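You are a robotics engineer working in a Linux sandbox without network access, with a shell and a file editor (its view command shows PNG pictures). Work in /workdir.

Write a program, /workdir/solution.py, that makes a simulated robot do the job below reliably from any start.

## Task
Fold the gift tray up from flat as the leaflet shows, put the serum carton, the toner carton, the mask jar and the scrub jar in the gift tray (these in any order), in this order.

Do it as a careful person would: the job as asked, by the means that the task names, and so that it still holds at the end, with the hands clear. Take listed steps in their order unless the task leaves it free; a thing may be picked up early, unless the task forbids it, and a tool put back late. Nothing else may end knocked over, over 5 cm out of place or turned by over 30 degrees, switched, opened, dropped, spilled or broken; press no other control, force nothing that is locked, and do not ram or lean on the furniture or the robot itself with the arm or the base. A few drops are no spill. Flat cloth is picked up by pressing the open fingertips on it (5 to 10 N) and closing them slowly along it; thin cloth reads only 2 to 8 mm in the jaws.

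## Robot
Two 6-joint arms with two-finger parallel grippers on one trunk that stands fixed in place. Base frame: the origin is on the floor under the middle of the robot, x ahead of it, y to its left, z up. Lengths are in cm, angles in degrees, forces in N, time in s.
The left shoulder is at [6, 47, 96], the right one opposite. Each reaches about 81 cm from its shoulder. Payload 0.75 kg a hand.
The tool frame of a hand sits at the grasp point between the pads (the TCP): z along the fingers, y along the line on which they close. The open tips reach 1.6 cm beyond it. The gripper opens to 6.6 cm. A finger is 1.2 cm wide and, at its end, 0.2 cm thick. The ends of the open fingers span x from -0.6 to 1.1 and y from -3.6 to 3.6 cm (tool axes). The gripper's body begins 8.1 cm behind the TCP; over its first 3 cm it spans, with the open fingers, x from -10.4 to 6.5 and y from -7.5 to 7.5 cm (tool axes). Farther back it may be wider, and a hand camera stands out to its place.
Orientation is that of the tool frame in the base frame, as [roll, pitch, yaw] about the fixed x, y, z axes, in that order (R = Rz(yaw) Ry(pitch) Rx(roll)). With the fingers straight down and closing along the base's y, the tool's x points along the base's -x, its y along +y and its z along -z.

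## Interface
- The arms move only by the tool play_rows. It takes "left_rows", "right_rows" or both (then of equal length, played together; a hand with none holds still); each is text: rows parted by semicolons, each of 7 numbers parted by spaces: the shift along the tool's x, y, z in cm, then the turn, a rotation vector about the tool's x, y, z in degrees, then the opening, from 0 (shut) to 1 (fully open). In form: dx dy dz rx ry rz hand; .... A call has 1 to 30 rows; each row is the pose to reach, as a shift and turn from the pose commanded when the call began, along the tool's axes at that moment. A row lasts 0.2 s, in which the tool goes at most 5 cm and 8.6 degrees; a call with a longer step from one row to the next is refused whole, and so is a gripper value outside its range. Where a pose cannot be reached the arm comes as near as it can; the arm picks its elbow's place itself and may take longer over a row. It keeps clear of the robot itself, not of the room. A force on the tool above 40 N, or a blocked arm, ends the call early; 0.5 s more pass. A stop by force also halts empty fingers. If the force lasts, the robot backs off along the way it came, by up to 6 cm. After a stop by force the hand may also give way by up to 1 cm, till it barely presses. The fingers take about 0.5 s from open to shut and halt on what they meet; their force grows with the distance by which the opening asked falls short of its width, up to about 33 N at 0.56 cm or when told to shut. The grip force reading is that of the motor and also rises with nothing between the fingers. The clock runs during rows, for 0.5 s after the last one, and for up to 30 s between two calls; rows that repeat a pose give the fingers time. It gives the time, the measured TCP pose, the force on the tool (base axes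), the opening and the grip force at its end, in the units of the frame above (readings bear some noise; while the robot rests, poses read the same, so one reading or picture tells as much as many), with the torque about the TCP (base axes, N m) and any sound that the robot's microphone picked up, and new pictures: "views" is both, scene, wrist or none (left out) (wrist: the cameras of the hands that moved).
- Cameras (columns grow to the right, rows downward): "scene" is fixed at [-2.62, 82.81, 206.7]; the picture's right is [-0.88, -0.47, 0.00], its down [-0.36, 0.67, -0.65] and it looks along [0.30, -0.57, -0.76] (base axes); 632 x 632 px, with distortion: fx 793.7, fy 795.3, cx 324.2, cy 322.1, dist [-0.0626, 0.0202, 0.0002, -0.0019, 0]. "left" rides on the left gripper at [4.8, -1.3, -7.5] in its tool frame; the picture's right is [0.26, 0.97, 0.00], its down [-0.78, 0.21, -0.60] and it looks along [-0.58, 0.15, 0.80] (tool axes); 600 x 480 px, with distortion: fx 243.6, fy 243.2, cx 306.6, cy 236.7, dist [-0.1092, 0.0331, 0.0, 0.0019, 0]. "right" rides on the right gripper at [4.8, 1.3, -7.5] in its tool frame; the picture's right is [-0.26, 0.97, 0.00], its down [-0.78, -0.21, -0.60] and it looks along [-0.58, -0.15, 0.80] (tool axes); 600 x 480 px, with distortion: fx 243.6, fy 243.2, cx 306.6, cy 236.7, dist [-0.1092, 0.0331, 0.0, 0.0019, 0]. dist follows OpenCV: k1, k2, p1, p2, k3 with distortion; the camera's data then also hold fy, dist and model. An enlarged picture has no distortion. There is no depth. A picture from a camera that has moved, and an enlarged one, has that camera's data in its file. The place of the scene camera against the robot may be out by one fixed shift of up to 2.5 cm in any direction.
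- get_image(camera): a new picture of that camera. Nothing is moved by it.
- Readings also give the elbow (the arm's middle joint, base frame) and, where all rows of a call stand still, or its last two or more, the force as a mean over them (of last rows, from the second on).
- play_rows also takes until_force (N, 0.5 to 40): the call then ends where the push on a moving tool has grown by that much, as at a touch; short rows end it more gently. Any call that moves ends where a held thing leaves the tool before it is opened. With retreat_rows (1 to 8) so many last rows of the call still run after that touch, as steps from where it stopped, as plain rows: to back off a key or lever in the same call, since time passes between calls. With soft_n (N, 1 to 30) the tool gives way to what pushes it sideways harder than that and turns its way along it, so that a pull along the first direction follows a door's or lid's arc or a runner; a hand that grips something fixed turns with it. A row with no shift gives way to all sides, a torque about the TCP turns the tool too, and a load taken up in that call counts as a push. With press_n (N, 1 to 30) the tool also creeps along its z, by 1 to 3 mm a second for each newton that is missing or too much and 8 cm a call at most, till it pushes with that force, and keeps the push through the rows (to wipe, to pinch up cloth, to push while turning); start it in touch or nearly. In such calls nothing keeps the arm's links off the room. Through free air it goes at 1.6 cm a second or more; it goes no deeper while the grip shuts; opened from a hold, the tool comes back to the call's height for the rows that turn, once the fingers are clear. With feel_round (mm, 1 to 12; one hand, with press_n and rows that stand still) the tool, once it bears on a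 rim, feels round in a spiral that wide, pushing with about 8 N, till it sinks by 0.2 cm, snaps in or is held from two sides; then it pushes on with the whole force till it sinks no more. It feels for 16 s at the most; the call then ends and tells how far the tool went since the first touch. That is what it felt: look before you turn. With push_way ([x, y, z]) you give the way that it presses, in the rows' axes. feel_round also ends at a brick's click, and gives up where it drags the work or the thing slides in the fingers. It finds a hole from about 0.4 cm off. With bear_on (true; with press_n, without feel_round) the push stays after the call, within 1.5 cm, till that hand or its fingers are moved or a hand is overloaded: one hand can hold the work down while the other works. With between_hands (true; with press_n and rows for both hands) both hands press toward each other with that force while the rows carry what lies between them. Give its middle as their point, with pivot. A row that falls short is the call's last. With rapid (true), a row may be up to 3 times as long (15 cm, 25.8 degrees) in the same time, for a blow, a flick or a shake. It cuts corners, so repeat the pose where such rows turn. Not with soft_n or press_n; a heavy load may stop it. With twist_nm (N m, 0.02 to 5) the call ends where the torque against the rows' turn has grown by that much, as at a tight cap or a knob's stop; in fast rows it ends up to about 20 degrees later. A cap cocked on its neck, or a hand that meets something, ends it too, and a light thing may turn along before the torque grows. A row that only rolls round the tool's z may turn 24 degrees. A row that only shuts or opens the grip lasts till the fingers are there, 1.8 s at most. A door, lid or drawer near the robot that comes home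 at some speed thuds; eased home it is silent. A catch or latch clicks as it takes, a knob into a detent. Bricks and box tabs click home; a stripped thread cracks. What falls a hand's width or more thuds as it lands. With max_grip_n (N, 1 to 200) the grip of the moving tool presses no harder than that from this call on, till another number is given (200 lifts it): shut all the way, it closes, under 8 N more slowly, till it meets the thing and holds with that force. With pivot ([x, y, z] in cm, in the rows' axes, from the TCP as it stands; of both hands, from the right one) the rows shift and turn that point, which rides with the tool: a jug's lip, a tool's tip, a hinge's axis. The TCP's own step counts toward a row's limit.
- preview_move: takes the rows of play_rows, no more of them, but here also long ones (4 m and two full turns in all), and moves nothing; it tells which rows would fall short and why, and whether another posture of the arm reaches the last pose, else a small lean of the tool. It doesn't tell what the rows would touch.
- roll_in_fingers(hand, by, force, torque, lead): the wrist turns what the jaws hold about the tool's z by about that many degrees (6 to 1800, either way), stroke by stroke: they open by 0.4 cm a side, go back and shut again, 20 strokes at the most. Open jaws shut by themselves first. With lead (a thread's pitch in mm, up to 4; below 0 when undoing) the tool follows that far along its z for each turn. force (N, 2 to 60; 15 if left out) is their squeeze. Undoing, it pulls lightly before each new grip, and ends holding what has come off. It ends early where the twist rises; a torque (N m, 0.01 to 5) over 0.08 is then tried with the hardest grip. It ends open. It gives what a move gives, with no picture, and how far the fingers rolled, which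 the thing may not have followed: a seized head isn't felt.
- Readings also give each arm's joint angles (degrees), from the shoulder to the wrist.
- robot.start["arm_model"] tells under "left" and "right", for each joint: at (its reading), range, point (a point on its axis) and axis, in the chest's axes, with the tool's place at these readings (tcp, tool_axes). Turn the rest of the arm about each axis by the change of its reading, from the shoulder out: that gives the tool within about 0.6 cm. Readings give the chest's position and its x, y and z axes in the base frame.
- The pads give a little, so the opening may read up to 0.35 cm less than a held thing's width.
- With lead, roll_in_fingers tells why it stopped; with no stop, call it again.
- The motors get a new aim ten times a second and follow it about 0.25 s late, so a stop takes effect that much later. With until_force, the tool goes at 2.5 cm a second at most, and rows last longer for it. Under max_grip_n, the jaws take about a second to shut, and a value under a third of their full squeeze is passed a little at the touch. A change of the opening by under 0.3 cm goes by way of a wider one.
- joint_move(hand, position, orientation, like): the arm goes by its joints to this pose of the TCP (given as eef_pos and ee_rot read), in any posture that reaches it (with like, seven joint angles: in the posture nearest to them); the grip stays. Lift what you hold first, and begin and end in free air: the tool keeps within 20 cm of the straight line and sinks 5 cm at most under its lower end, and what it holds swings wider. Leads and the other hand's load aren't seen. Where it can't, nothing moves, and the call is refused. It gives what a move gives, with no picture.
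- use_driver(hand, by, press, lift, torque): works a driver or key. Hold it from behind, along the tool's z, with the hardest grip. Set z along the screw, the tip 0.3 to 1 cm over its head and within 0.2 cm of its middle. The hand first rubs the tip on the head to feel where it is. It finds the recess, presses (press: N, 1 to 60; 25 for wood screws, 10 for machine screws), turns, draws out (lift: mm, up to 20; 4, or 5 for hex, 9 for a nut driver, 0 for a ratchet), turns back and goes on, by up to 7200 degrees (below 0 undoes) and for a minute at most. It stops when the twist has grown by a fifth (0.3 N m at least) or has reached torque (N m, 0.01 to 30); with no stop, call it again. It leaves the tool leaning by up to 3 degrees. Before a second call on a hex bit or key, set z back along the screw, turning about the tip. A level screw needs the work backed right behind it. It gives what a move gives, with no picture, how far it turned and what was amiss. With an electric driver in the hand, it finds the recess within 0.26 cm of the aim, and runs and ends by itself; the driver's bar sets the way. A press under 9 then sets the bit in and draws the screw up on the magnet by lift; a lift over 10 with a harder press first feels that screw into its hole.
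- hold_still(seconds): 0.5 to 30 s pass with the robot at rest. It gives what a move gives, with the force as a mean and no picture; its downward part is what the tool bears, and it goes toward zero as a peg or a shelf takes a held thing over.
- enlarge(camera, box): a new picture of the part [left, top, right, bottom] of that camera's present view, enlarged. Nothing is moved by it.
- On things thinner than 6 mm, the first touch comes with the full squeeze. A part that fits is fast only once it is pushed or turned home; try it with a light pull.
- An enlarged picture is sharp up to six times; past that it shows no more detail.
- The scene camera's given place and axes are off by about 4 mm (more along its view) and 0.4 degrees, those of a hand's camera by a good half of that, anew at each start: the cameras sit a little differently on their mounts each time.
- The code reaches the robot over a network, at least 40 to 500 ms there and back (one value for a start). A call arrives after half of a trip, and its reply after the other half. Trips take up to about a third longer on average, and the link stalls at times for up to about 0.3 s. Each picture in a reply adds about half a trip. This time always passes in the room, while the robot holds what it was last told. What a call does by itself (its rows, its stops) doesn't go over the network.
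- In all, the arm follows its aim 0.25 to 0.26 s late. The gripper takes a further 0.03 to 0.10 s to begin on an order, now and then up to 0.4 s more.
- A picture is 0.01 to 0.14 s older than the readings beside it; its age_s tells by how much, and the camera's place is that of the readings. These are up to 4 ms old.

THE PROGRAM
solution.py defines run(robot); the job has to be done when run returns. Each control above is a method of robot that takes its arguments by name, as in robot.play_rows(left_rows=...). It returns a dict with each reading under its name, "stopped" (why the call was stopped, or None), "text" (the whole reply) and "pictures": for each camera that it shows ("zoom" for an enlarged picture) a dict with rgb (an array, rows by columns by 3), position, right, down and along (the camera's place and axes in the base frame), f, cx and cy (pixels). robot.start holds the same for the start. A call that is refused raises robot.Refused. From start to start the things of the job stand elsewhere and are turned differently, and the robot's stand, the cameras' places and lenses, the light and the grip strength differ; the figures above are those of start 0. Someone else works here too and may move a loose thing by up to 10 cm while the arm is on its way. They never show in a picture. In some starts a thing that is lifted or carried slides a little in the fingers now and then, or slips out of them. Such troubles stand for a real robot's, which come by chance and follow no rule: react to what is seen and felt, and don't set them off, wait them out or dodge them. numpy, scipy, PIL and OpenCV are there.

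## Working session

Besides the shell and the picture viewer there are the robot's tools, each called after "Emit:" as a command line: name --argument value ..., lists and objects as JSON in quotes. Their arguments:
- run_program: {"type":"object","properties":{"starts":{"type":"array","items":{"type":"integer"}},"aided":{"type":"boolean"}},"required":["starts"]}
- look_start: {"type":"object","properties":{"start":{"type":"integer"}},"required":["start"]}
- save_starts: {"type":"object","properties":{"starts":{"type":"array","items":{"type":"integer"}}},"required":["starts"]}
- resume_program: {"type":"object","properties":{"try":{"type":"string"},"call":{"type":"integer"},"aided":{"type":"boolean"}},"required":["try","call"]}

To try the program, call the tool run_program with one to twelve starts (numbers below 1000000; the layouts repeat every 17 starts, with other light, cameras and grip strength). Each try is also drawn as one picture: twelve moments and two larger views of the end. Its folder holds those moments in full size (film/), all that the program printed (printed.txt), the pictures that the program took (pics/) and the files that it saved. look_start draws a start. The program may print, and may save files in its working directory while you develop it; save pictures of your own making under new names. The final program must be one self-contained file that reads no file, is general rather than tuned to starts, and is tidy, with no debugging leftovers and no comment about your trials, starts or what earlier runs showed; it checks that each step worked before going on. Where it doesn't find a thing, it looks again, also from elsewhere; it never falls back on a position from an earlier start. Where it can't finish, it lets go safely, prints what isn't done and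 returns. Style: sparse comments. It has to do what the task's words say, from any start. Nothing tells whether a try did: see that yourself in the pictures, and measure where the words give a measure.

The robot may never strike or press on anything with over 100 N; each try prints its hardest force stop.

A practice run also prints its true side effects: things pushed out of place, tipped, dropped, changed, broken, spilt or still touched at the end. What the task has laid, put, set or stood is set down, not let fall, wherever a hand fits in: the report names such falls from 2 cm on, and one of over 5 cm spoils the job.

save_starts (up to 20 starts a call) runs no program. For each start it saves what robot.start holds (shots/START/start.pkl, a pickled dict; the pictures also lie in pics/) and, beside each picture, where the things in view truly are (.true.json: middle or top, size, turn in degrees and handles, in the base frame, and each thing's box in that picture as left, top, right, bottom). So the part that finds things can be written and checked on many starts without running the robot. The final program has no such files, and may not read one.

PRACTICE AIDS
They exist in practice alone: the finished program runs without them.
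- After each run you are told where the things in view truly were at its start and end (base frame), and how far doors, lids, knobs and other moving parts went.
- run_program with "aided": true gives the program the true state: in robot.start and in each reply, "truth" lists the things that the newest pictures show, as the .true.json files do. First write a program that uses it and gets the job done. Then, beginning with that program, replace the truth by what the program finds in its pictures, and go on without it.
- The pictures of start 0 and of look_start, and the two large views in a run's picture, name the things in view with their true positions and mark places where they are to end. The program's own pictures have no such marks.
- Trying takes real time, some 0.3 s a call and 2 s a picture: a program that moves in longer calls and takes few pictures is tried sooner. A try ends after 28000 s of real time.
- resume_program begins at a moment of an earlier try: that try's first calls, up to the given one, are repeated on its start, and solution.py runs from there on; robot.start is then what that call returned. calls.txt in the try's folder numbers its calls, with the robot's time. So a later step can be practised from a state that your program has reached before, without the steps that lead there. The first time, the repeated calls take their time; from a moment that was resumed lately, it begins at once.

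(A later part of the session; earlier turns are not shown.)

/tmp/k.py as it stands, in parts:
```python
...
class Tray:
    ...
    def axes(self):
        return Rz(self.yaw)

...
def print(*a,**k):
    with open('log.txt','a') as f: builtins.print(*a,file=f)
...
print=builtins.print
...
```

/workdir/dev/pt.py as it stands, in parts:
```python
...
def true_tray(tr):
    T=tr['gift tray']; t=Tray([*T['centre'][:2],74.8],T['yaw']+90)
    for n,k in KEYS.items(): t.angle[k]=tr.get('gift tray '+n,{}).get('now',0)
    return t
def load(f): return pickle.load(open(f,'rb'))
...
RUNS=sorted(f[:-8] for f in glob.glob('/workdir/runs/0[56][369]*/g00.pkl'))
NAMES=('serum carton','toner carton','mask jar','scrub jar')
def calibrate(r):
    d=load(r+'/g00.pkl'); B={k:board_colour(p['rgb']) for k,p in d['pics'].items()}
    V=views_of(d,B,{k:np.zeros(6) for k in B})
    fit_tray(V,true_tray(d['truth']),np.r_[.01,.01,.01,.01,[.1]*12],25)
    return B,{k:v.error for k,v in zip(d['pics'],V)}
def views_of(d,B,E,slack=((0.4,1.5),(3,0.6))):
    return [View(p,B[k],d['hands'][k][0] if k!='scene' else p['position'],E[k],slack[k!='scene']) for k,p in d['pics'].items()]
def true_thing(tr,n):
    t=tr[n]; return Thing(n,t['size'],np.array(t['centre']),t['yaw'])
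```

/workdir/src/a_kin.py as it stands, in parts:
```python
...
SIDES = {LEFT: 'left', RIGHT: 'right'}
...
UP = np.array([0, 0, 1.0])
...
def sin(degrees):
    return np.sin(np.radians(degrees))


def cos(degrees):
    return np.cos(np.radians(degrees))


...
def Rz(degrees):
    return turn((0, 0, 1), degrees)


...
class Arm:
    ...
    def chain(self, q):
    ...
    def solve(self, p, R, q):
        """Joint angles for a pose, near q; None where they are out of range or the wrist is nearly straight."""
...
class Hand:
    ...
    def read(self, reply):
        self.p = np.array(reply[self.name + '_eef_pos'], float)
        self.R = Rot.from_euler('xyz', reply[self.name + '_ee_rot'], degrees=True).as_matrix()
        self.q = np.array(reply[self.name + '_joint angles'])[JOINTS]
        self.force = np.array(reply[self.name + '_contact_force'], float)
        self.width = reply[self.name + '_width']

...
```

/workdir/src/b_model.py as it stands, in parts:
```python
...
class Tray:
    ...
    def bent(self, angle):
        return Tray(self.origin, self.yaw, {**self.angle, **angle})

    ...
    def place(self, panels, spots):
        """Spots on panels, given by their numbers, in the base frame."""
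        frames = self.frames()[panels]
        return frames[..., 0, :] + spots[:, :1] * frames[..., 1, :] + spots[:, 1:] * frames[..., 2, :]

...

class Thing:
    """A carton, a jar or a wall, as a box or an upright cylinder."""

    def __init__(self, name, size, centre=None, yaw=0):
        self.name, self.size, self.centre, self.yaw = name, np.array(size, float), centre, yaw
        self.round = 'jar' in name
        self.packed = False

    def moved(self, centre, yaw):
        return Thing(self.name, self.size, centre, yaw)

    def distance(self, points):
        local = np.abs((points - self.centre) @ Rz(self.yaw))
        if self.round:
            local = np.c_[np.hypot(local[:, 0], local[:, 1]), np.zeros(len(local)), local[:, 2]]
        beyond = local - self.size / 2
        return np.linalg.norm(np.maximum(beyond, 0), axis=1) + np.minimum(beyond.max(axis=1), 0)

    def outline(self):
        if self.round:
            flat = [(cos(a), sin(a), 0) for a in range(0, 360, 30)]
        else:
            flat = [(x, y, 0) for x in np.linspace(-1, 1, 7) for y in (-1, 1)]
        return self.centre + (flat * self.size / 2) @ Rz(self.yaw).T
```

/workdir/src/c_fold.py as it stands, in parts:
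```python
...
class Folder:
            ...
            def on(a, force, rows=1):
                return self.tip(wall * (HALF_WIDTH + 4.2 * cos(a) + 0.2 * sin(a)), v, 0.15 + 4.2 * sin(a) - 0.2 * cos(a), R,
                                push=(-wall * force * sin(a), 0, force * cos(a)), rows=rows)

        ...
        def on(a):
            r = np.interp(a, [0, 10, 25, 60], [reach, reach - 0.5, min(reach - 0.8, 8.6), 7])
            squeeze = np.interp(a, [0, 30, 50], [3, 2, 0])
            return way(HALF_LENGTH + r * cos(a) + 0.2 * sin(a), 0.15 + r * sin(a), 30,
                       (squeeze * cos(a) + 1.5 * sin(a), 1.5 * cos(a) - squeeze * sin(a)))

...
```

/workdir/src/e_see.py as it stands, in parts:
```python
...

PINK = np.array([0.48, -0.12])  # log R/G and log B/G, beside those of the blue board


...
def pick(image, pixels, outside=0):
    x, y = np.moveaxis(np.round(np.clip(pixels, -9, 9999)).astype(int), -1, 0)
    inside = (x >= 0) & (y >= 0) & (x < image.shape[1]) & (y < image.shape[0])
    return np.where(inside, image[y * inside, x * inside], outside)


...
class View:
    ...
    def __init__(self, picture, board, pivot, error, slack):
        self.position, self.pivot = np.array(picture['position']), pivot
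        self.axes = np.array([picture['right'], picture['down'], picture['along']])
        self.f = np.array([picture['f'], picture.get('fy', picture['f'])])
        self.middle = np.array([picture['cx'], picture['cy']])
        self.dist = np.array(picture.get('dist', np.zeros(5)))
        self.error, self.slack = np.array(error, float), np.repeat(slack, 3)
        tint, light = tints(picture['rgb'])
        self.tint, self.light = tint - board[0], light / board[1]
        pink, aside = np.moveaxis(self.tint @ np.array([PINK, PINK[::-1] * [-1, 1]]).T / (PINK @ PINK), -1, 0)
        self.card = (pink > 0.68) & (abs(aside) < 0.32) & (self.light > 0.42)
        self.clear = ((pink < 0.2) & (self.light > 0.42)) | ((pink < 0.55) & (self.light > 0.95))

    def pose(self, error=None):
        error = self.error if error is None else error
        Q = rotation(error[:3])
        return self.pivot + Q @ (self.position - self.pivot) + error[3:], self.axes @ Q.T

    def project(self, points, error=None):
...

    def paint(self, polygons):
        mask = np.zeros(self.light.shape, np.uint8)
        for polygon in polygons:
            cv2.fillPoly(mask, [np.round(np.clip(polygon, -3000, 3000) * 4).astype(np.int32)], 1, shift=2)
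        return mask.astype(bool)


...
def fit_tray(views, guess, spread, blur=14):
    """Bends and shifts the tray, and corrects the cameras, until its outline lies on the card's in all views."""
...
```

View /tmp/m.png

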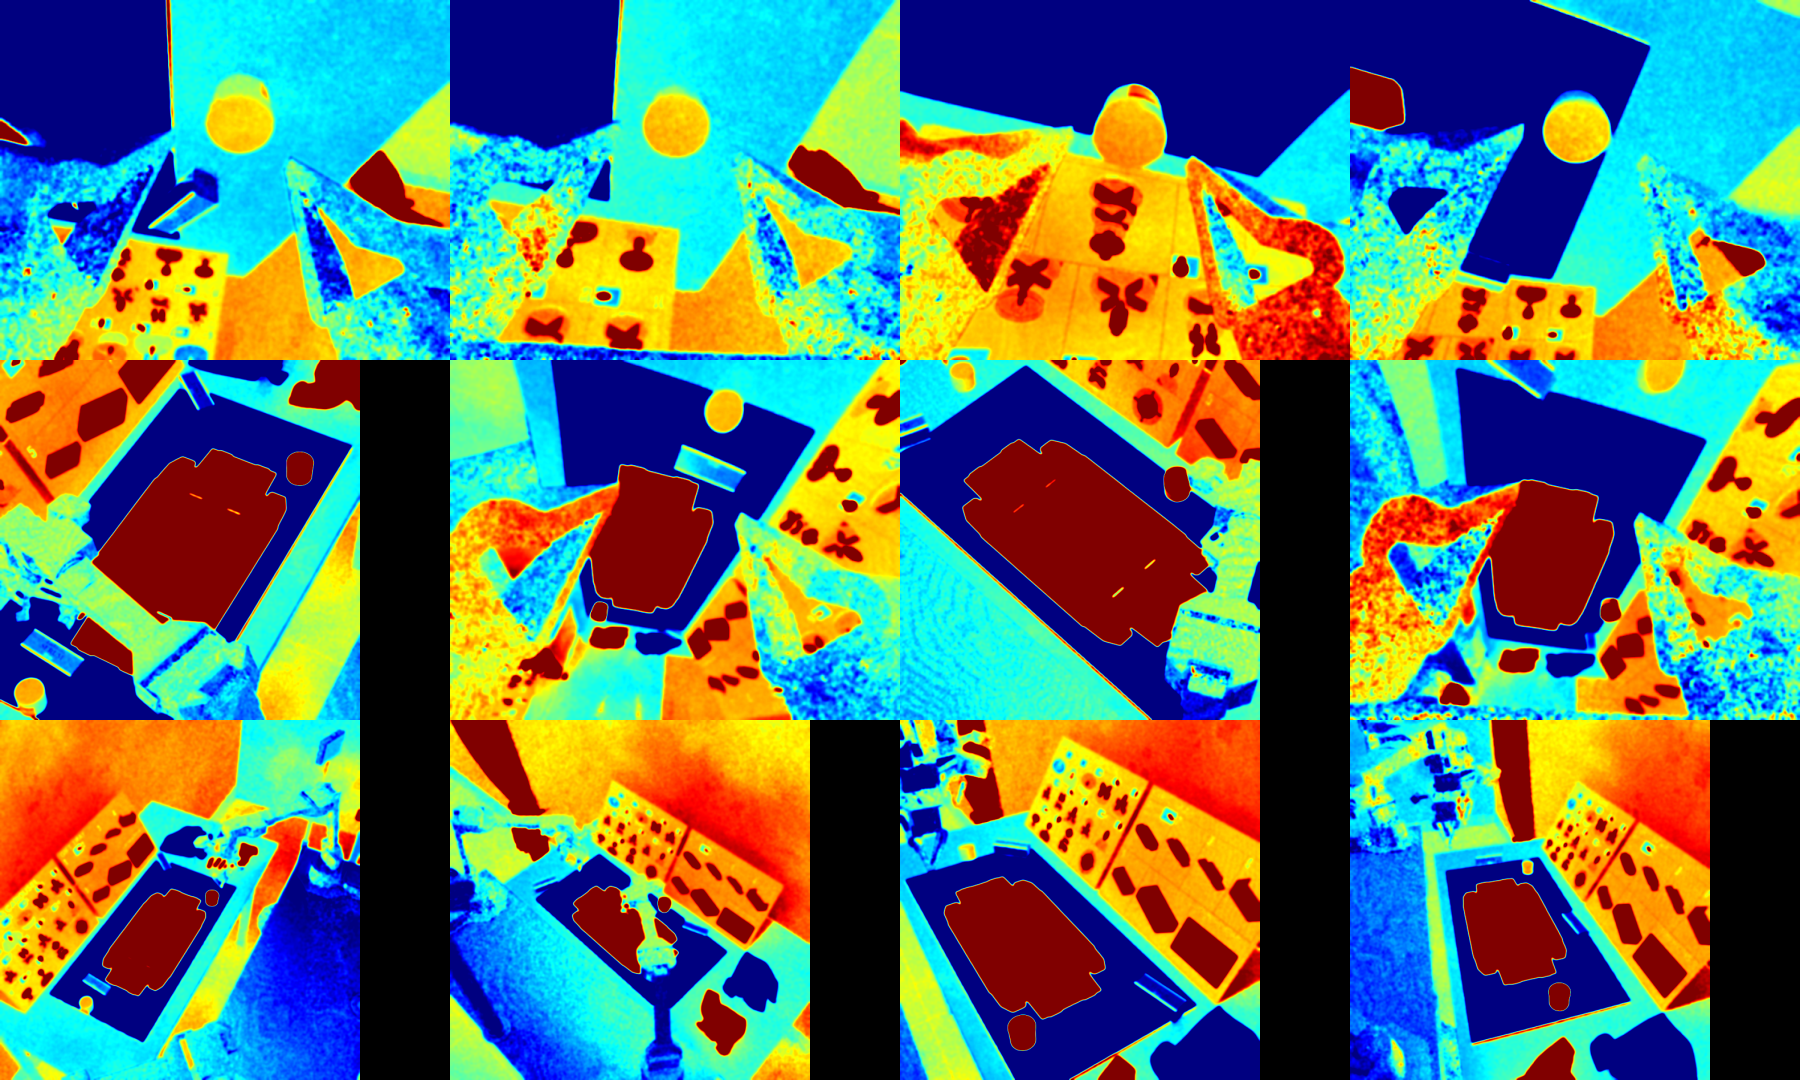

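```bash
cd /workdir; python3 - <<'E'
s=open('src/b_model.py').read()
a=s.index('class Thing:')
s=s[:a]+'''class Thing:
    """A box or an upright cylinder."""

    def __init__(self, name, size, centre=None, yaw=0):
        self.name, self.size, self.centre, self.yaw = name, np.array(size, float), centre, yaw
        self.round = 'jar' in name
        self.packed = False

    def moved(self, centre, yaw):
        return Thing(self.name, self.size, centre, yaw)

    def distance(self, points):
        local = np.abs((points - self.centre) @ Rz(self.yaw))
        if self.round:
            local = np.c_[np.hypot(local[:, 0], local[:, 1]), np.zeros(len(local)), local[:, 2]]
        beyond = local - self.size / 2
        return np.linalg.norm(np.maximum(beyond, 0), axis=1) + np.minimum(beyond.max(axis=1), 0)

    def rim(self):
        """Spots round its middle and their outward normals, in its own axes."""
        if self.round:
            normals = np.array([(cos(a), sin(a), 0) for a in range(0, 360, 15)])
            return normals * self.size / 2, normals
        spots = [(x, y, 0) for x in np.linspace(-0.85, 0.85, 8) for y in (-1, 1)] + [(x, y, 0) for x in (-1, 1) for y in (-0.5, -0.2, 0.2, 0.5)]
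        return spots * self.size / 2, np.trunc(spots)

    def outline(self):
        spots = self.rim()[0] if self.round else [(x, y, 0) for x in np.linspace(-1, 1, 7) for y in (-1, 1)] * self.size / 2
        return self.centre + spots @ Rz(self.yaw).T
'''
open('src/b_model.py','w').write(s)
s=open('src/e_see.py').read()
s=s.replace('''PINK = np.array([0.48, -0.12])  # log R/G and log B/G, beside those of the blue board
''','''# Tints are log R/G and log B/G, counted from those of the blue board; the third number is a tolerance.
PINK = np.array([0.48, -0.12])
COLOURS = {'board': (0, 0, 0.1), 'serum carton': (-0.11, -0.38, 0.13), 'toner carton': (0.3, 0.08, 0.11),
           'mask jar': (0.19, -0.22, 0.06), 'scrub jar': (0.31, -0.85, 0.3)}
''')
s=s.replace('''        self.tint, self.light = tint - board[0], light / board[1]
''','''        self.tint, self.light, self.unlike = tint - board[0], light / board[1], {}
''')
s=s.replace('''    def paint(self, polygons):''','''    def off_colour(self, name, points):
        """How far the picture at these points is from a thing's colour, in tolerances; nan where it is too dark to tell."""
        if name not in self.unlike:
            off = np.linalg.norm(cv2.GaussianBlur(self.tint, (0, 0), 1) - COLOURS[name][:2], axis=2) / COLOURS[name][2]
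            self.unlike[name] = np.where(self.light > 0.45, off, np.nan)
        return pick(self.unlike[name], self.project(points), np.nan)

    def paint(self, polygons):''')
s+='''

def grid(*ranges):
    return np.stack(np.meshgrid(*ranges), axis=-1).reshape(-1, len(ranges))


def match(view, thing, centres, yaw, margins):
    """For each centre, the share of the thing's outline at which its colour ends in the view."""
    spots, normals = (part @ Rz(yaw).T for part in thing.rim())
    spots, half, score = centres[:, None] + spots, UP * thing.size[2] / 2, 0
    facing = ((view.pose()[0] - spots) * normals).sum(axis=2) > 0
    for margin in margins:
        ends = []
        for rim in spots + half, spots - half:
            inside, outside = (view.off_colour(thing.name, rim + sign * margin * normals) for sign in (-1, 1))
            ends.append(np.nan_to_num(np.clip(2 * (outside - inside), 0, 1) * np.clip(3 - 2 * inside, 0, 1)))
        score += np.maximum(ends[0], ends[1] * facing).mean(axis=1) / len(margins)
    return score


def locate(views, thing, centres, yaws, level):
    """The thing as it best fits the views, starting from these centres, and its score in the best view.
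    level gives the height of what a thing stands on."""
    def best(centres, yaws, margins):
        scores = np.array([[match(view, thing, centres, yaw, margins) for view in views] for yaw in yaws])
        total = (scores ** 2).sum(axis=1)
        i, j = np.unravel_index(total.argmax(), total.shape)
        return thing.moved(centres[j], yaws[i]), scores[i, :, j].max()

    top = centres + UP * thing.size[2] / 2
    centres = centres[np.any([view.off_colour(thing.name, top) < 1.5 for view in views], axis=0) | (thing.name == 'board')]
    if len(centres) == 0:
        return thing, 0
    found, score = best(centres, [0] if thing.round else yaws, [1])
    for step, swing, margins in (0.35, 4, [0.5, 1]), (0.12, 1.5, [0.2, 0.45, 0.8]):
        middle = np.r_[found.centre[:2], level(found) + thing.size[2] / 2]
        offsets = step * np.arange(-3, 4)
        turns = [0] if thing.round else swing * 10 / max(thing.size) * np.arange(-2, 3)
        found, score = best(middle + grid(offsets, offsets, [0]), found.yaw + np.array(turns), margins)
    return found, score
'''
open('src/e_see.py','w').write(s)
E
cat > /tmp/t5.py <<'E'
exec(open('/workdir/dev/pt.py').read())
for r in RUNS[4:]:
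    B,E=calibrate(r); t0=time.time()
    D=[load(r+f'/g0{i}.pkl') for i in (0,1)]; V=sum([views_of(d,B,E) for d in D],[]); T=true_tray(D[0]['truth'])
    board,sc=locate(V,Thing('board',(36,72,0.8)),T.origin+grid(np.arange(-10,11),np.arange(-10,11),[-0.4]),T.yaw+np.arange(-6,7,2),lambda t:74)
    level=lambda t:74.8-0.8*np.mean(board.distance(t.outline()*[1,1,0]+[0,0,74.4])>0)
    s=f'{r[-12:]} {T.axes.T@(board.centre-T.origin)} {board.yaw-T.yaw:.1f} {sc:.2f}'
    for n in NAMES:
        tr={**D[0]['truth'],**D[1]['truth']}
        if n not in tr: s+=' | ?'; continue
        t=true_thing(tr,n)
        f,sc=locate(V,t,board.centre+grid(np.arange(-20,21),np.arange(-52,53),[t.size[2]/2]),np.arange(0,180,15),level)
        s+=f' | {n[:3]} {f.centre-t.centre} {0 if t.round else (f.yaw-t.yaw+90)%180-90:.0f} {sc:.2f}'
    print(s,f'{time.time()-t0:.1f}s')
    for f in sorted(glob.glob(r+'/i*.pkl')):
        d=load(f); t=true_thing(d['truth'],d['name']); t0=time.time()
        g,sc=locate(views_of(d,B,E),t,t.centre+grid(np.arange(-12,13)+.4,np.arange(-12,13)-.3,[0]),np.arange(0,180,15),level)
        R=list(d['hands'].items()); R=d['hands'][list(d['pics'])[0]][1]
        print(f'      {t.name[:5]} {R.T@(g.centre-t.centre)} {0 if t.round else (g.yaw-t.yaw+90)%180-90:.0f} {sc:.2f}',end='')
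    print()
E
python3 /tmp/t5.py
```

```text
s/059_start0 [ 1.8  0.4 -0.4] 0.4 0.51 | ser [-0.1 -0.2  0. ] 1 0.84 | ton [-0.1  0.2 -0.1] -0 0.85 | mas [-0.1 -0.2  0. ] 0 0.99 | scr [ 0.1 -0.   0. ] 0 0.94 2.7s
      scrub [ 0.2 -0.1 -0. ] 0 0.99
/059_start13 [ 2.   0.4 -0.4] 0.4 0.52 | ser [-0.9 -6.   0.1] -2 0.72 | ton [-0.2  0.2 -0.1] -1 0.78 | mas [ 0.  -0.9  0. ] 0 0.71 | scr [0.1 0.  0. ] 0 0.86 2.6s
      toner [0.7 0.  0.2] 0 0.88      scrub [ 0.3  0.3 -0. ] 0 0.97      mask  [-0.2  0.2  0. ] 0 0.98      scrub [ 0.3  0.3 -0. ] 0 0.90      serum [-0.1  0.1  0.3] 6 0.80      toner [ 0.7  0.4 -0.1] 0 0.60
s/059_start3 [ 1.8 -0.4 -0.4] 0.1 0.47 | ser [-0.1 -0.3 -0. ] 2 0.78 | ton [-0.2  0.   0. ] -0 0.84 | mas [ 0.1 -0.3  0. ] 0 0.95 | scr [-0.1 -0.3  0. ] 0 1.00 2.4s
      toner [ 0.   0.1 -0.1] 0 0.69      scrub [ 0.3 -0.1 -0. ] 0 0.98
s/059_start4 [ 2.  -0.7 -0.4] 1.1 0.66 | ser [-0.3 -0.5 -0.4] 2 0.61 | ton [2.1 5.5 0. ] 14 0.81 | mas [-0.3  0.1 -0.1] 0 0.94 | scr [-0.1  0.3 -0.1] 0 0.82 2.8s
      scrub [ 0.6  0.2 -0.3] 0 0.81
s/059_start6 [ 2.2  0.9 -0.4] -0.6 0.58 | ser [ 0.2 -0.2  0. ] -0 0.77 | ton [-0.1 -0.   0. ] -1 0.84 | mas [ 0.1 -0.4  0. ] 0 0.94 | scr [ 0.1  0.4 -0.3] 0 0.91 4.0s
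      serum [ 0.4 -0.4 -0.1] -2 0.59      mask  [ 0.1 -0.4  0. ] 0 0.88
s/059_start9 [ 2.1  0.  -0.4] 0.8 0.55 | ser [ 0.1 -0.2 -0.2] 4 0.76 | ton [-0.2 -0.2  0. ] -0 0.84 | mas [ 0.1 -0.4  0. ] 0 0.96 | scr [-0.1  0.1 -0.2] 0 0.89 2.7s
      toner [ 0.4 -0.3 -0.2] 5 0.74      mask  [ 0.9 -0.3 -0.2] 0 0.97      scrub [ 0.2 -0.2  0.2] 0 1.00      serum [ 0.6 -0.   0.1] -2 0.70      toner [ 0.2 -0.1 -0.1] 1 0.69
s/063_start0 [ 1.6  0.2 -0.4] -0.5 0.52 | ser [-0.1 -0.2  0. ] 0 0.84 | ton [-0.2  0.2 -0.1] -1 0.84 | mas [-0.2 -0.2  0. ] 0 1.00 | scr [0.1 0.  0. ] 0 0.94 2.6s
      scrub [ 0.1 -0.2 -0. ] 0 0.98
/063_start10 [ 1.9 -0.3 -0.4] 0.9 0.42 | ser [-0.2 -4.6  0. ] 15 0.54 | ton [ 0.   0.4 -0.1] 1 0.85 | mas [-0.2 -0.4  0. ] 0 0.89 | scr [-0.4  0.3  0. ] 0 0.77 2.4s
      toner [ 0.1 -0.2  0. ] 2 0.68      scrub [ 0.2  0.2 -0. ] 0 0.96      scrub [ 0.2 -0.2 -0. ] 0 0.92      mask  [ 0.1  0.1 -0. ] 0 1.00      toner [ 0.2 -0.1 -0.1] 4 0.69      serum [ 0.2 -0.   0.4] 2 0.78
/063_start13 [ 2.1  0.4 -0.4] 0.0 0.47 | ser [-0.7 -6.1  0.1] -6 0.72 | ton [-0.2  0.1 -0.1] -1 0.79 | mas [-0.1 -0.9  0. ] 0 0.75 | scr [0.1 0.  0. ] 0 0.85 3.1s
      toner [0.6 0.1 0.2] -2 0.88      scrub [ 0.2  0.2 -0. ] 0 0.91      mask  [-0.1  0.2  0. ] 0 0.97      scrub [ 0.4  0.4 -0. ] 0 0.89      serum [-0.3  0.1  0.4] 2 0.80      toner [ 0.8  0.4 -0. ] 0 0.59
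/063_start15 [ 2.1 -0.2 -0.4] 0.1 0.53 | ser [-0.1 -2.6 -0.2] 4 0.67 | ton [0.1 0.4 0. ] 0 0.75 | mas [-0.  -0.3  0. ] 0 0.96 | scr [-0.2  0.2  0. ] 0 0.99 2.4s
      toner [ 1.1  0.4 -0.1] 0 0.71      scrub [ 1.3  0.2 -0.7] 0 0.83      mask  [ 0.2 -0.3 -0. ] 0 0.76      toner [ 1.2  0.2 -0.1] 0 0.72      serum [0.2 0.  0.3] -1 0.87
s/063_start3 [ 1.9 -0.4 -0.4] -0.2 0.49 | ser [-0.3 -0.1  0. ] 3 0.76 | ton [-0.2  0.   0. ] -0 0.84 | mas [ 0.2 -0.3  0. ] 0 0.96 | scr [ 0.  -0.3  0. ] 0 1.00 2.4s
      toner [ 0.2  0.2 -0. ] -1 0.69      scrub [ 0.2 -0.1 -0. ] 0 0.98      mask  [ 0.6 -0.2  0. ] 0 1.00      scrub [ 0.1 -0.1  0. ] 0 0.99      serum [ 0.3  0.2 -0.1] 0 0.78      toner [ 0.  -0.1  0.1] 0 0.77
s/063_start4 [ 1.9 -0.5 -0.4] 0.4 0.59 | ser [-0.3 -0.3 -0.4] 0 0.67 | ton [1.8 5.2 0. ] 10 0.74 | mas [-0.5 -0.   0. ] 0 0.98 | scr [-0.   0.3 -0.1] 0 0.86 2.7s
      scrub [ 0.7  0.1 -0.4] 0 0.81
```

```bash
cd /workdir; cat > /tmp/t6.py <<'E'
exec(open('/workdir/dev/pt.py').read())
def jac(arm,p,R):
    q=arm.solve(p,R,arm.at); x,_,axes,points=arm.chain(q)
    return np.vstack([axes.T,np.radians(np.cross(axes,x-points).T)])
res={}
for r in RUNS[4:]:
    n=int(r.split('start')[1]); st=load(f'/workdir/shots/{n}/start.pkl')
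    arms={s:Arm(st['arm_model'][SIDES[s]],np.array(st['chest position'])) for s in SIDES}
    B,E=calibrate(r); d0=load(r+'/g00.pkl'); dq={}
    for s in SIDES:
        E[s][5]+=0.2
        J=jac(arms[s],*d0['hands'][s][:2]); W=np.diag([1/.3]*3+[1/.15]*3)
        dq[s]=np.linalg.solve(J.T@W@W@J+np.eye(6)/3**2,J.T@W@W@E[s])
    print(r[-12:],E[1],dq[1],E[-1],dq[-1])
    for f in sorted(glob.glob(r+'/i*.pkl')):
        d=load(f); t=true_thing(d['truth'],d['name']); s=list(d['pics'])[0]; p,R,_=d['hands'][s]; out=''
        for name,e in (('none',np.zeros(6)),('rot',E[s]*[1,1,1,0,0,0]),('const',E[s]),('joint',jac(arms[s],p,R)@dq[s])):
            g,sc=locate(views_of(d,B,{s:e}),t,t.centre+grid(np.arange(-3,4)+.4,np.arange(-3,4)-.3,[0]),np.arange(0,180,15),lambda _:t.centre[2]-t.size[2]/2)
            e=(g.centre-t.centre)[:2]; a=0 if t.round else (g.yaw-t.yaw+90)%180-90
            out+=f' {name} {e} {a:.0f}'; res.setdefault(name,[]).append([*e,a])
        if n==15: print('    ',s,t.name[:5],out)
for k,v in res.items(): print(k,np.sqrt(np.mean(np.square(v),0)).round(2).tolist(),np.mean(v,0).round(2).tolist())
E
python3 /tmp/t6.py
```

```text
s/059_start0 [-3.7  0.4  0.3  0.  -0.1  0.4] [-1.2 -1.1  1.5  3.5 -1.6 -1.2] [ 0.7 -0.2 -1.6  0.   0.1  0.2] [-0.  -0.5  0.6  0.4 -0.7  1.4]
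/059_start13 [-1.5 -1.6 -2.5  0.  -0.3  0. ] [ 0.1 -0.8  1.3  0.4 -2.3 -2.8] [1.3 0.1 0.7 0.1 0.3 0.2] [-0.3 -0.  -0.2  1.3 -0.2 -1.4]
s/059_start3 [ 1.6  0.4  1.4  0.   0.  -0.1] [ 0.4  0.9 -1.4 -1.3  1.4  2. ] [-1.1  0.2 -1.1  0.  -0.  -0.1] [ 0.3  0.3 -0.5 -1.   0.6  1.7]
s/059_start4 [ 2.1 -2.4 -2.5  0.2 -0.5 -0.2] [ 1.9  0.6 -0.6 -3.1 -1.   0.2] [-1.  -1.3 -3.8  0.2  0.3 -0.3] [ 0.9  0.4 -0.1 -2.1 -1.2  5. ]
s/059_start6 [ 0.5  0.1  0.8  0.   0.1 -0.1] [ 0.1  0.1 -0.1 -0.4  0.2  0.9] [-1.2 -3.5  3.   0.3  0.5 -0.2] [ 1.3 -0.3  0.7 -2.6 -2.6 -1.7]
s/059_start9 [ 2.7 -0.5 -0.   0.2  0.2 -0.4] [ 0.5  1.2 -1.5 -2.3  1.8  0.9] [-0.8 -0.1 -1.  -0.   0.1 -0.2] [ 0.5  0.1  0.2 -0.8 -0.3  1.6]
s/063_start0 [-3.7  0.4  0.3 -0.  -0.1  0.4] [-1.2 -1.2  1.6  3.5 -1.6 -1.2] [ 0.7 -0.1 -1.6  0.   0.1  0.2] [-0.1 -0.4  0.4  0.4 -0.6  1.4]
/063_start10 [ 1.3 -0.  -1.5  0.1  0.1 -0. ] [ 0.3  0.6 -0.9 -1.1  1.2 -0.8] [ 0.5  2.8 -3.8 -0.2 -0.3  0.2] [-1.   0.1 -0.5  1.9  1.8  2.7]
/063_start13 [-1.5 -1.6 -2.4  0.  -0.3  0.1] [ 0.1 -0.8  1.3  0.3 -2.3 -2.7] [1.3 0.2 0.7 0.1 0.3 0.2] [-0.3  0.1 -0.3  1.3 -0.2 -1.4]
/063_start15 [-1.3  1.4 -1.3 -0.1 -0.   0. ] [-0.7  0.4 -0.5  1.9  1.2 -2.2] [-2.5 -0.3  2.2  0.   0.3 -0.5] [ 0.9  1.9 -2.5 -2.   2.1 -0.9]
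     -1 toner  none [-0.2  0.7] -2 rot [-0.1  0.3] -1 const [-0.1  0.9] 0 joint [-0.   0.9] 2
     -1 scrub  none [-0.6  0.2] 0 rot [-0.6 -0.1] 0 const [-1.2  0.3] 0 joint [-1.3  0.5] 0
     1 mask   none [ 0.1 -0.1] 0 rot [-0.2 -0.2] 0 const [-0.2 -0.3] 0 joint [-0.5 -0.1] 0
     -1 toner  none [-0.   0.6] -4 rot [-0.   0.4] -1 const [-0.1  0.9] -4 joint [0.2 0.9] -1
     1 serum  none [ 0.2 -0.1] -1 rot [ 0.2 -0.2] -1 const [-0.  -0.2] -1 joint [-0.2 -0.3] -1
s/063_start3 [ 1.7  0.5  1.5  0.  -0.  -0.1] [ 0.4  1.  -1.7 -1.3  1.6  2.2] [-1.1  0.3 -1.2  0.  -0.  -0.1] [ 0.3  0.5 -0.6 -0.9  0.6  1.7]
s/063_start4 [ 2.1 -2.5 -2.5  0.2 -0.6 -0.2] [ 2.   0.5 -0.5 -3.2 -1.   0.2] [-0.9 -1.3 -3.8  0.3  0.3 -0.3] [ 0.8  0.3  0.  -2.1 -1.3  4.8]
none [0.3, 0.32, 2.12] [-0.1, 0.01, 0.39]
rot [0.31, 0.29, 1.35] [-0.1, 0.03, 0.01]
const [0.34, 0.33, 1.36] [-0.11, 0.04, -0.17]
joint [0.34, 0.37, 1.24] [-0.13, 0.05, 0.14]
```

```bash
cd /workdir; cat runs/*/log.txt runs/*/printed.txt 2>/dev/null | grep -E '>>|short|Trouble' | sed -e 's/[0-9.]\+/N/g' | cut -c1-230 | sort | uniq -c | sort -rn | head -40; python3 - <<'E'
import pickle
s=pickle.load(open('/workdir/shots/0/start.pkl','rb'))
print(repr(s['text'][:300]))
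E
head -5 runs/063_start10/calls.txt | cut -c1-200; wc -l runs/063_start10/calls.txt
```

```text
     91    >> taken
     26    >> stops so far: N, the hardest at N N
     19    >> left joints allow a turn about the tool's z of: [N, -N]
     17    >> stopped in row N (left hand): the held thing left the tool; the commanded pose is now the measured one
     13    >> stopped in row N (right hand): the held thing left the tool; the commanded pose is now the measured one
     12     raise Trouble(stopped)
     11    >> heard: click, click
      8     raise Trouble(f'the {selfNname} hand cannot reach {npNround(wayNp, N)}')
      7 <run_path>NTrouble: stopped in row N (right hand): the force on the tool passed its limit at N N (the readings are from after the stop); the commanded pose is now the measured one
      7    >> right joints allow a turn about the tool's z of: [N, -N]
      6    >> stopped in row N (right hand): the force on the tool passed its limit at N N (the readings are from after the stop); the commanded pose is now the measured one
      5     raise Trouble(reply['stopped'] or 'out of reach')
      3 STOP None ["left hand out of reach, approached as far as the arm can: row N (row N: the arm would meet the robot's body; short by N cm and N degrees)", "left joints allow a turn about the tool's z of: [N, N]"]
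      3 <run_path>NTrouble: stopped in row N (left hand): the force on the tool passed its limit at N N (the readings are from after the stop); the commanded pose is now the measured one
      2 STOP None ["left hand out of reach, approached as far as the arm can: row N (row N: the arm would meet the robot's body; short by N cm and N degrees)", "left joints allow a turn about the tool's z of: [N, -N]"]
      2 STOP None ["left hand out of reach, approached as far as the arm can: row N (row N: the arm would meet the robot's body; short by N cm and N degrees)", "left joints allow a turn about the tool's z of: [N, -N]", "right joints allow
      2 <run_path>NTrouble: the right hand cannot reach [ N -N   N]
      2 <run_path>NTrouble: the left hand cannot reach its work
      2 <run_path>NTrouble: the left hand cannot reach [N N N]
      2 <run_path>NTrouble: the left hand cannot reach [N  N N ]
      2 <run_path>NTrouble: the front edge of the blank does not come up
      2 <run_path>NTrouble: stopped in row N (right hand): the force on the tool passed its limit at N N (the readings are from after the stop) (hand on the other arm); the commanded pose is now the measured one
      2 <run_path>NTrouble: stopped in row N (right hand): the arm was blocked; the commanded pose is now the measured one
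      2 <run_path>NTrouble: stopped in row N (left hand): the held thing left the tool; the commanded pose is now the measured one
      2    >> stopped in row N (left hand): the force on the tool passed its limit at N N (the readings are from after the stop); the commanded pose is now the measured one
      2     right hand out of reach, approached as far as the arm can: row N (row N: joint N at its end (N is at the shoulder); short by N cm and N degrees)
      2     raise Trouble(f'the {SIDES[side]} hand cannot reach its work')
      2     raise Trouble('the front edge of the blank does not come up')
      1 {'stopped': None, 'text': 'right hand would fall short: row N (row N: the arm is stretched; short by N cm and N degrees; no clear posture reaches the last pose from here)', 'right hand would fall short': 'row N (row N: the arm is 
      1 left hand would fall short: row N, N, N, N, N, N, N, N, N, N, N, N (row N: the arm would meet the robot's body; short by N cm and N degrees; no clear posture reaches the last pose from here)
      1 STOP None ["left hand out of reach, approached as far as the arm can: row N (row N: the arm would meet the robot's body; short by N cm and N degrees)", "left joints allow a turn about the tool's z of: [N, N]", "right joints allow 
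      1 <run_path>NTrouble: the right hand cannot reach [ N -N  N]
      1 <run_path>NTrouble: the left hand cannot reach [N  N N]
      1 <run_path>NTrouble: stopped in row N (right hand): the held thing left the tool; the commanded pose is now the measured one
      1 <run_path>NTrouble: it found no way there; nothing moved
      1    >> stopped in row N (right hand): the force on the tool passed its limit at N N (the readings are from after the stop) (hand on the other arm); the commanded pose is now the measured one
      1    >> stopped in row N (right hand): the arm was blocked; the commanded pose is now the measured one
      1    >> N times; it has an f, cx and cy of its own
      1     raise Trouble(str(refusal))
'time: 0.0\nleft_eef_pos: [31.56, 72.73, 103.97]\nleft_ee_rot: [-178.9, -1.2, -179.8]\nleft_contact_force: [0.0, -0.1, -0.2]\nleft_torque: [-0.02, -0.01, -0.03]\nleft_width: 6.61\nleft_grasp_force: 0.1\nleft_joint angles: [-45.1, 1.8, 0.0, 91.7, -0.1, 88.1, -45.0]\nleft_elbow: [10.99, 51.54, 125.76]\nright_ee'
1 2.2 s joint_move
2 4.5 s joint_move
3 5.5 s play_rows
4 5.8 s enlarge
5 6.2 s get_image
284 runs/063_start10/calls.txt
```

```bash
cd /workdir; python3 - <<'E'
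s=open('src/e_see.py').read()
s=s.replace('''        self.tint, self.light, self.unlike = tint - board[0], light / board[1], {}
''','''        self.tint, self.light, self.unlike = tint - board[0], light / board[1], {}
        self.grey = picture['rgb'][..., 1].astype(np.float32) + 8
''')
s=s.replace('''def grid(*ranges):''','''def ear_angle(views, tray, ear):
    """The angle at which the ear's cut edge, with the light and dark dots of its flutes, shows best, and how well."""
    angles, spots = np.arange(-60, 131, 2.5), np.linspace((0.8, 4.73), (4.1, 4.52), 34)
    edges = np.array([tray.bent({ear: angle}).place(1 + HINGES.index(ear), spots) for angle in angles])
    score = 0
    for view in views:
        grey = np.log(pick(view.grey, view.project(edges), 1))
        score += np.median(abs(grey[:, 3:] - grey[:, :-3]), axis=1) / len(views)
    score = np.convolve(score, np.ones(3) / 3, 'same')
    return angles[score.argmax()], score.max()


def grid(*ranges):''')
open('src/e_see.py','w').write(s)
E
cat > /tmp/t7.py <<'E'
exec(open('/workdir/dev/pt.py').read())
for r in RUNS[4:]:
    B,E=calibrate(r); s=r[-12:]
    for f in sorted(glob.glob(r+'/g*.pkl')):
        d=load(f); T=true_tray(d['truth'])
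        if len(d['pics'])<3 or T.angle['wall',1]<70 or T.angle['outer',-1]>30: continue
        V=views_of(d,B,E,((.1,.15),(.5,.15))); t=fit_tray(V,T,np.r_[2,2,.01,3,[8]*12])
        s+=' |'
        for e in EARS:
            a,sc=ear_angle(V,t,e); s+=f' {a-T.angle[e]:.0f}'+('' if T.angle[e]>0 else '*')+f'/{sc*100:.0f}'
    print(s)
E
python3 /tmp/t7.py
```

```text
s/059_start0
/059_start13 | 2*/13 -8*/8 5*/7 -4*/24 | 2*/13 -4*/8 0*/5 -4*/25 | -2*/13 1/21 -12*/6 -2*/18 | 0*/14 1/21 5*/7 -2*/20 | 2/16 -1/15 2*/9 2/32 | 0/16 -1/12 0*/10 2/28
s/059_start3
s/059_start4
s/059_start6
s/059_start9 | -4*/22 -6*/15 -4*/20 -6*/21 | 4/26 -3*/18 -4*/23 -6*/22 | 4/22 3/20 -4*/22 -4*/19 | 5/29 3/25 -0/21 -6*/22 | 2/31 3/29 0/24 2/22 | 3/30 1/22 0/23 2/17
s/063_start0
/063_start10 | -3*/21 -5*/9 -3*/21 -5*/18 | 2/25 -8*/10 -4*/21 -5*/17 | 2/26 1/29 -4*/19 -4*/17 | 2/28 2/30 0/23 -4*/18 | -0/28 2/28 0/21 0/23 | 2/29 3/27 0/20 0/23
/063_start13 | -4*/20 -2*/9 -2*/12 -2*/20 | -2/21 -5*/8 -6*/11 -2*/19 | 1/19 1/11 -3*/14 -5*/23 | 1/22 1/20 1/16 -3*/22 | -1/24 0/19 4/16 2/32 | -0/23 1/12 2/17 2/26
/063_start15
s/063_start3
s/063_start4 | -2*/24 -3*/18 -3*/14 -3*/17 | 1/22 -1*/17 -3*/15 -6*/18 | 2/27 1/25 -2*/15 -6*/15 | 2/31 1/30 1/18 -4*/13 | 2/24 1/28 -1/18 -0/29 | 1/32 2/27 1/16 -0/22
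```

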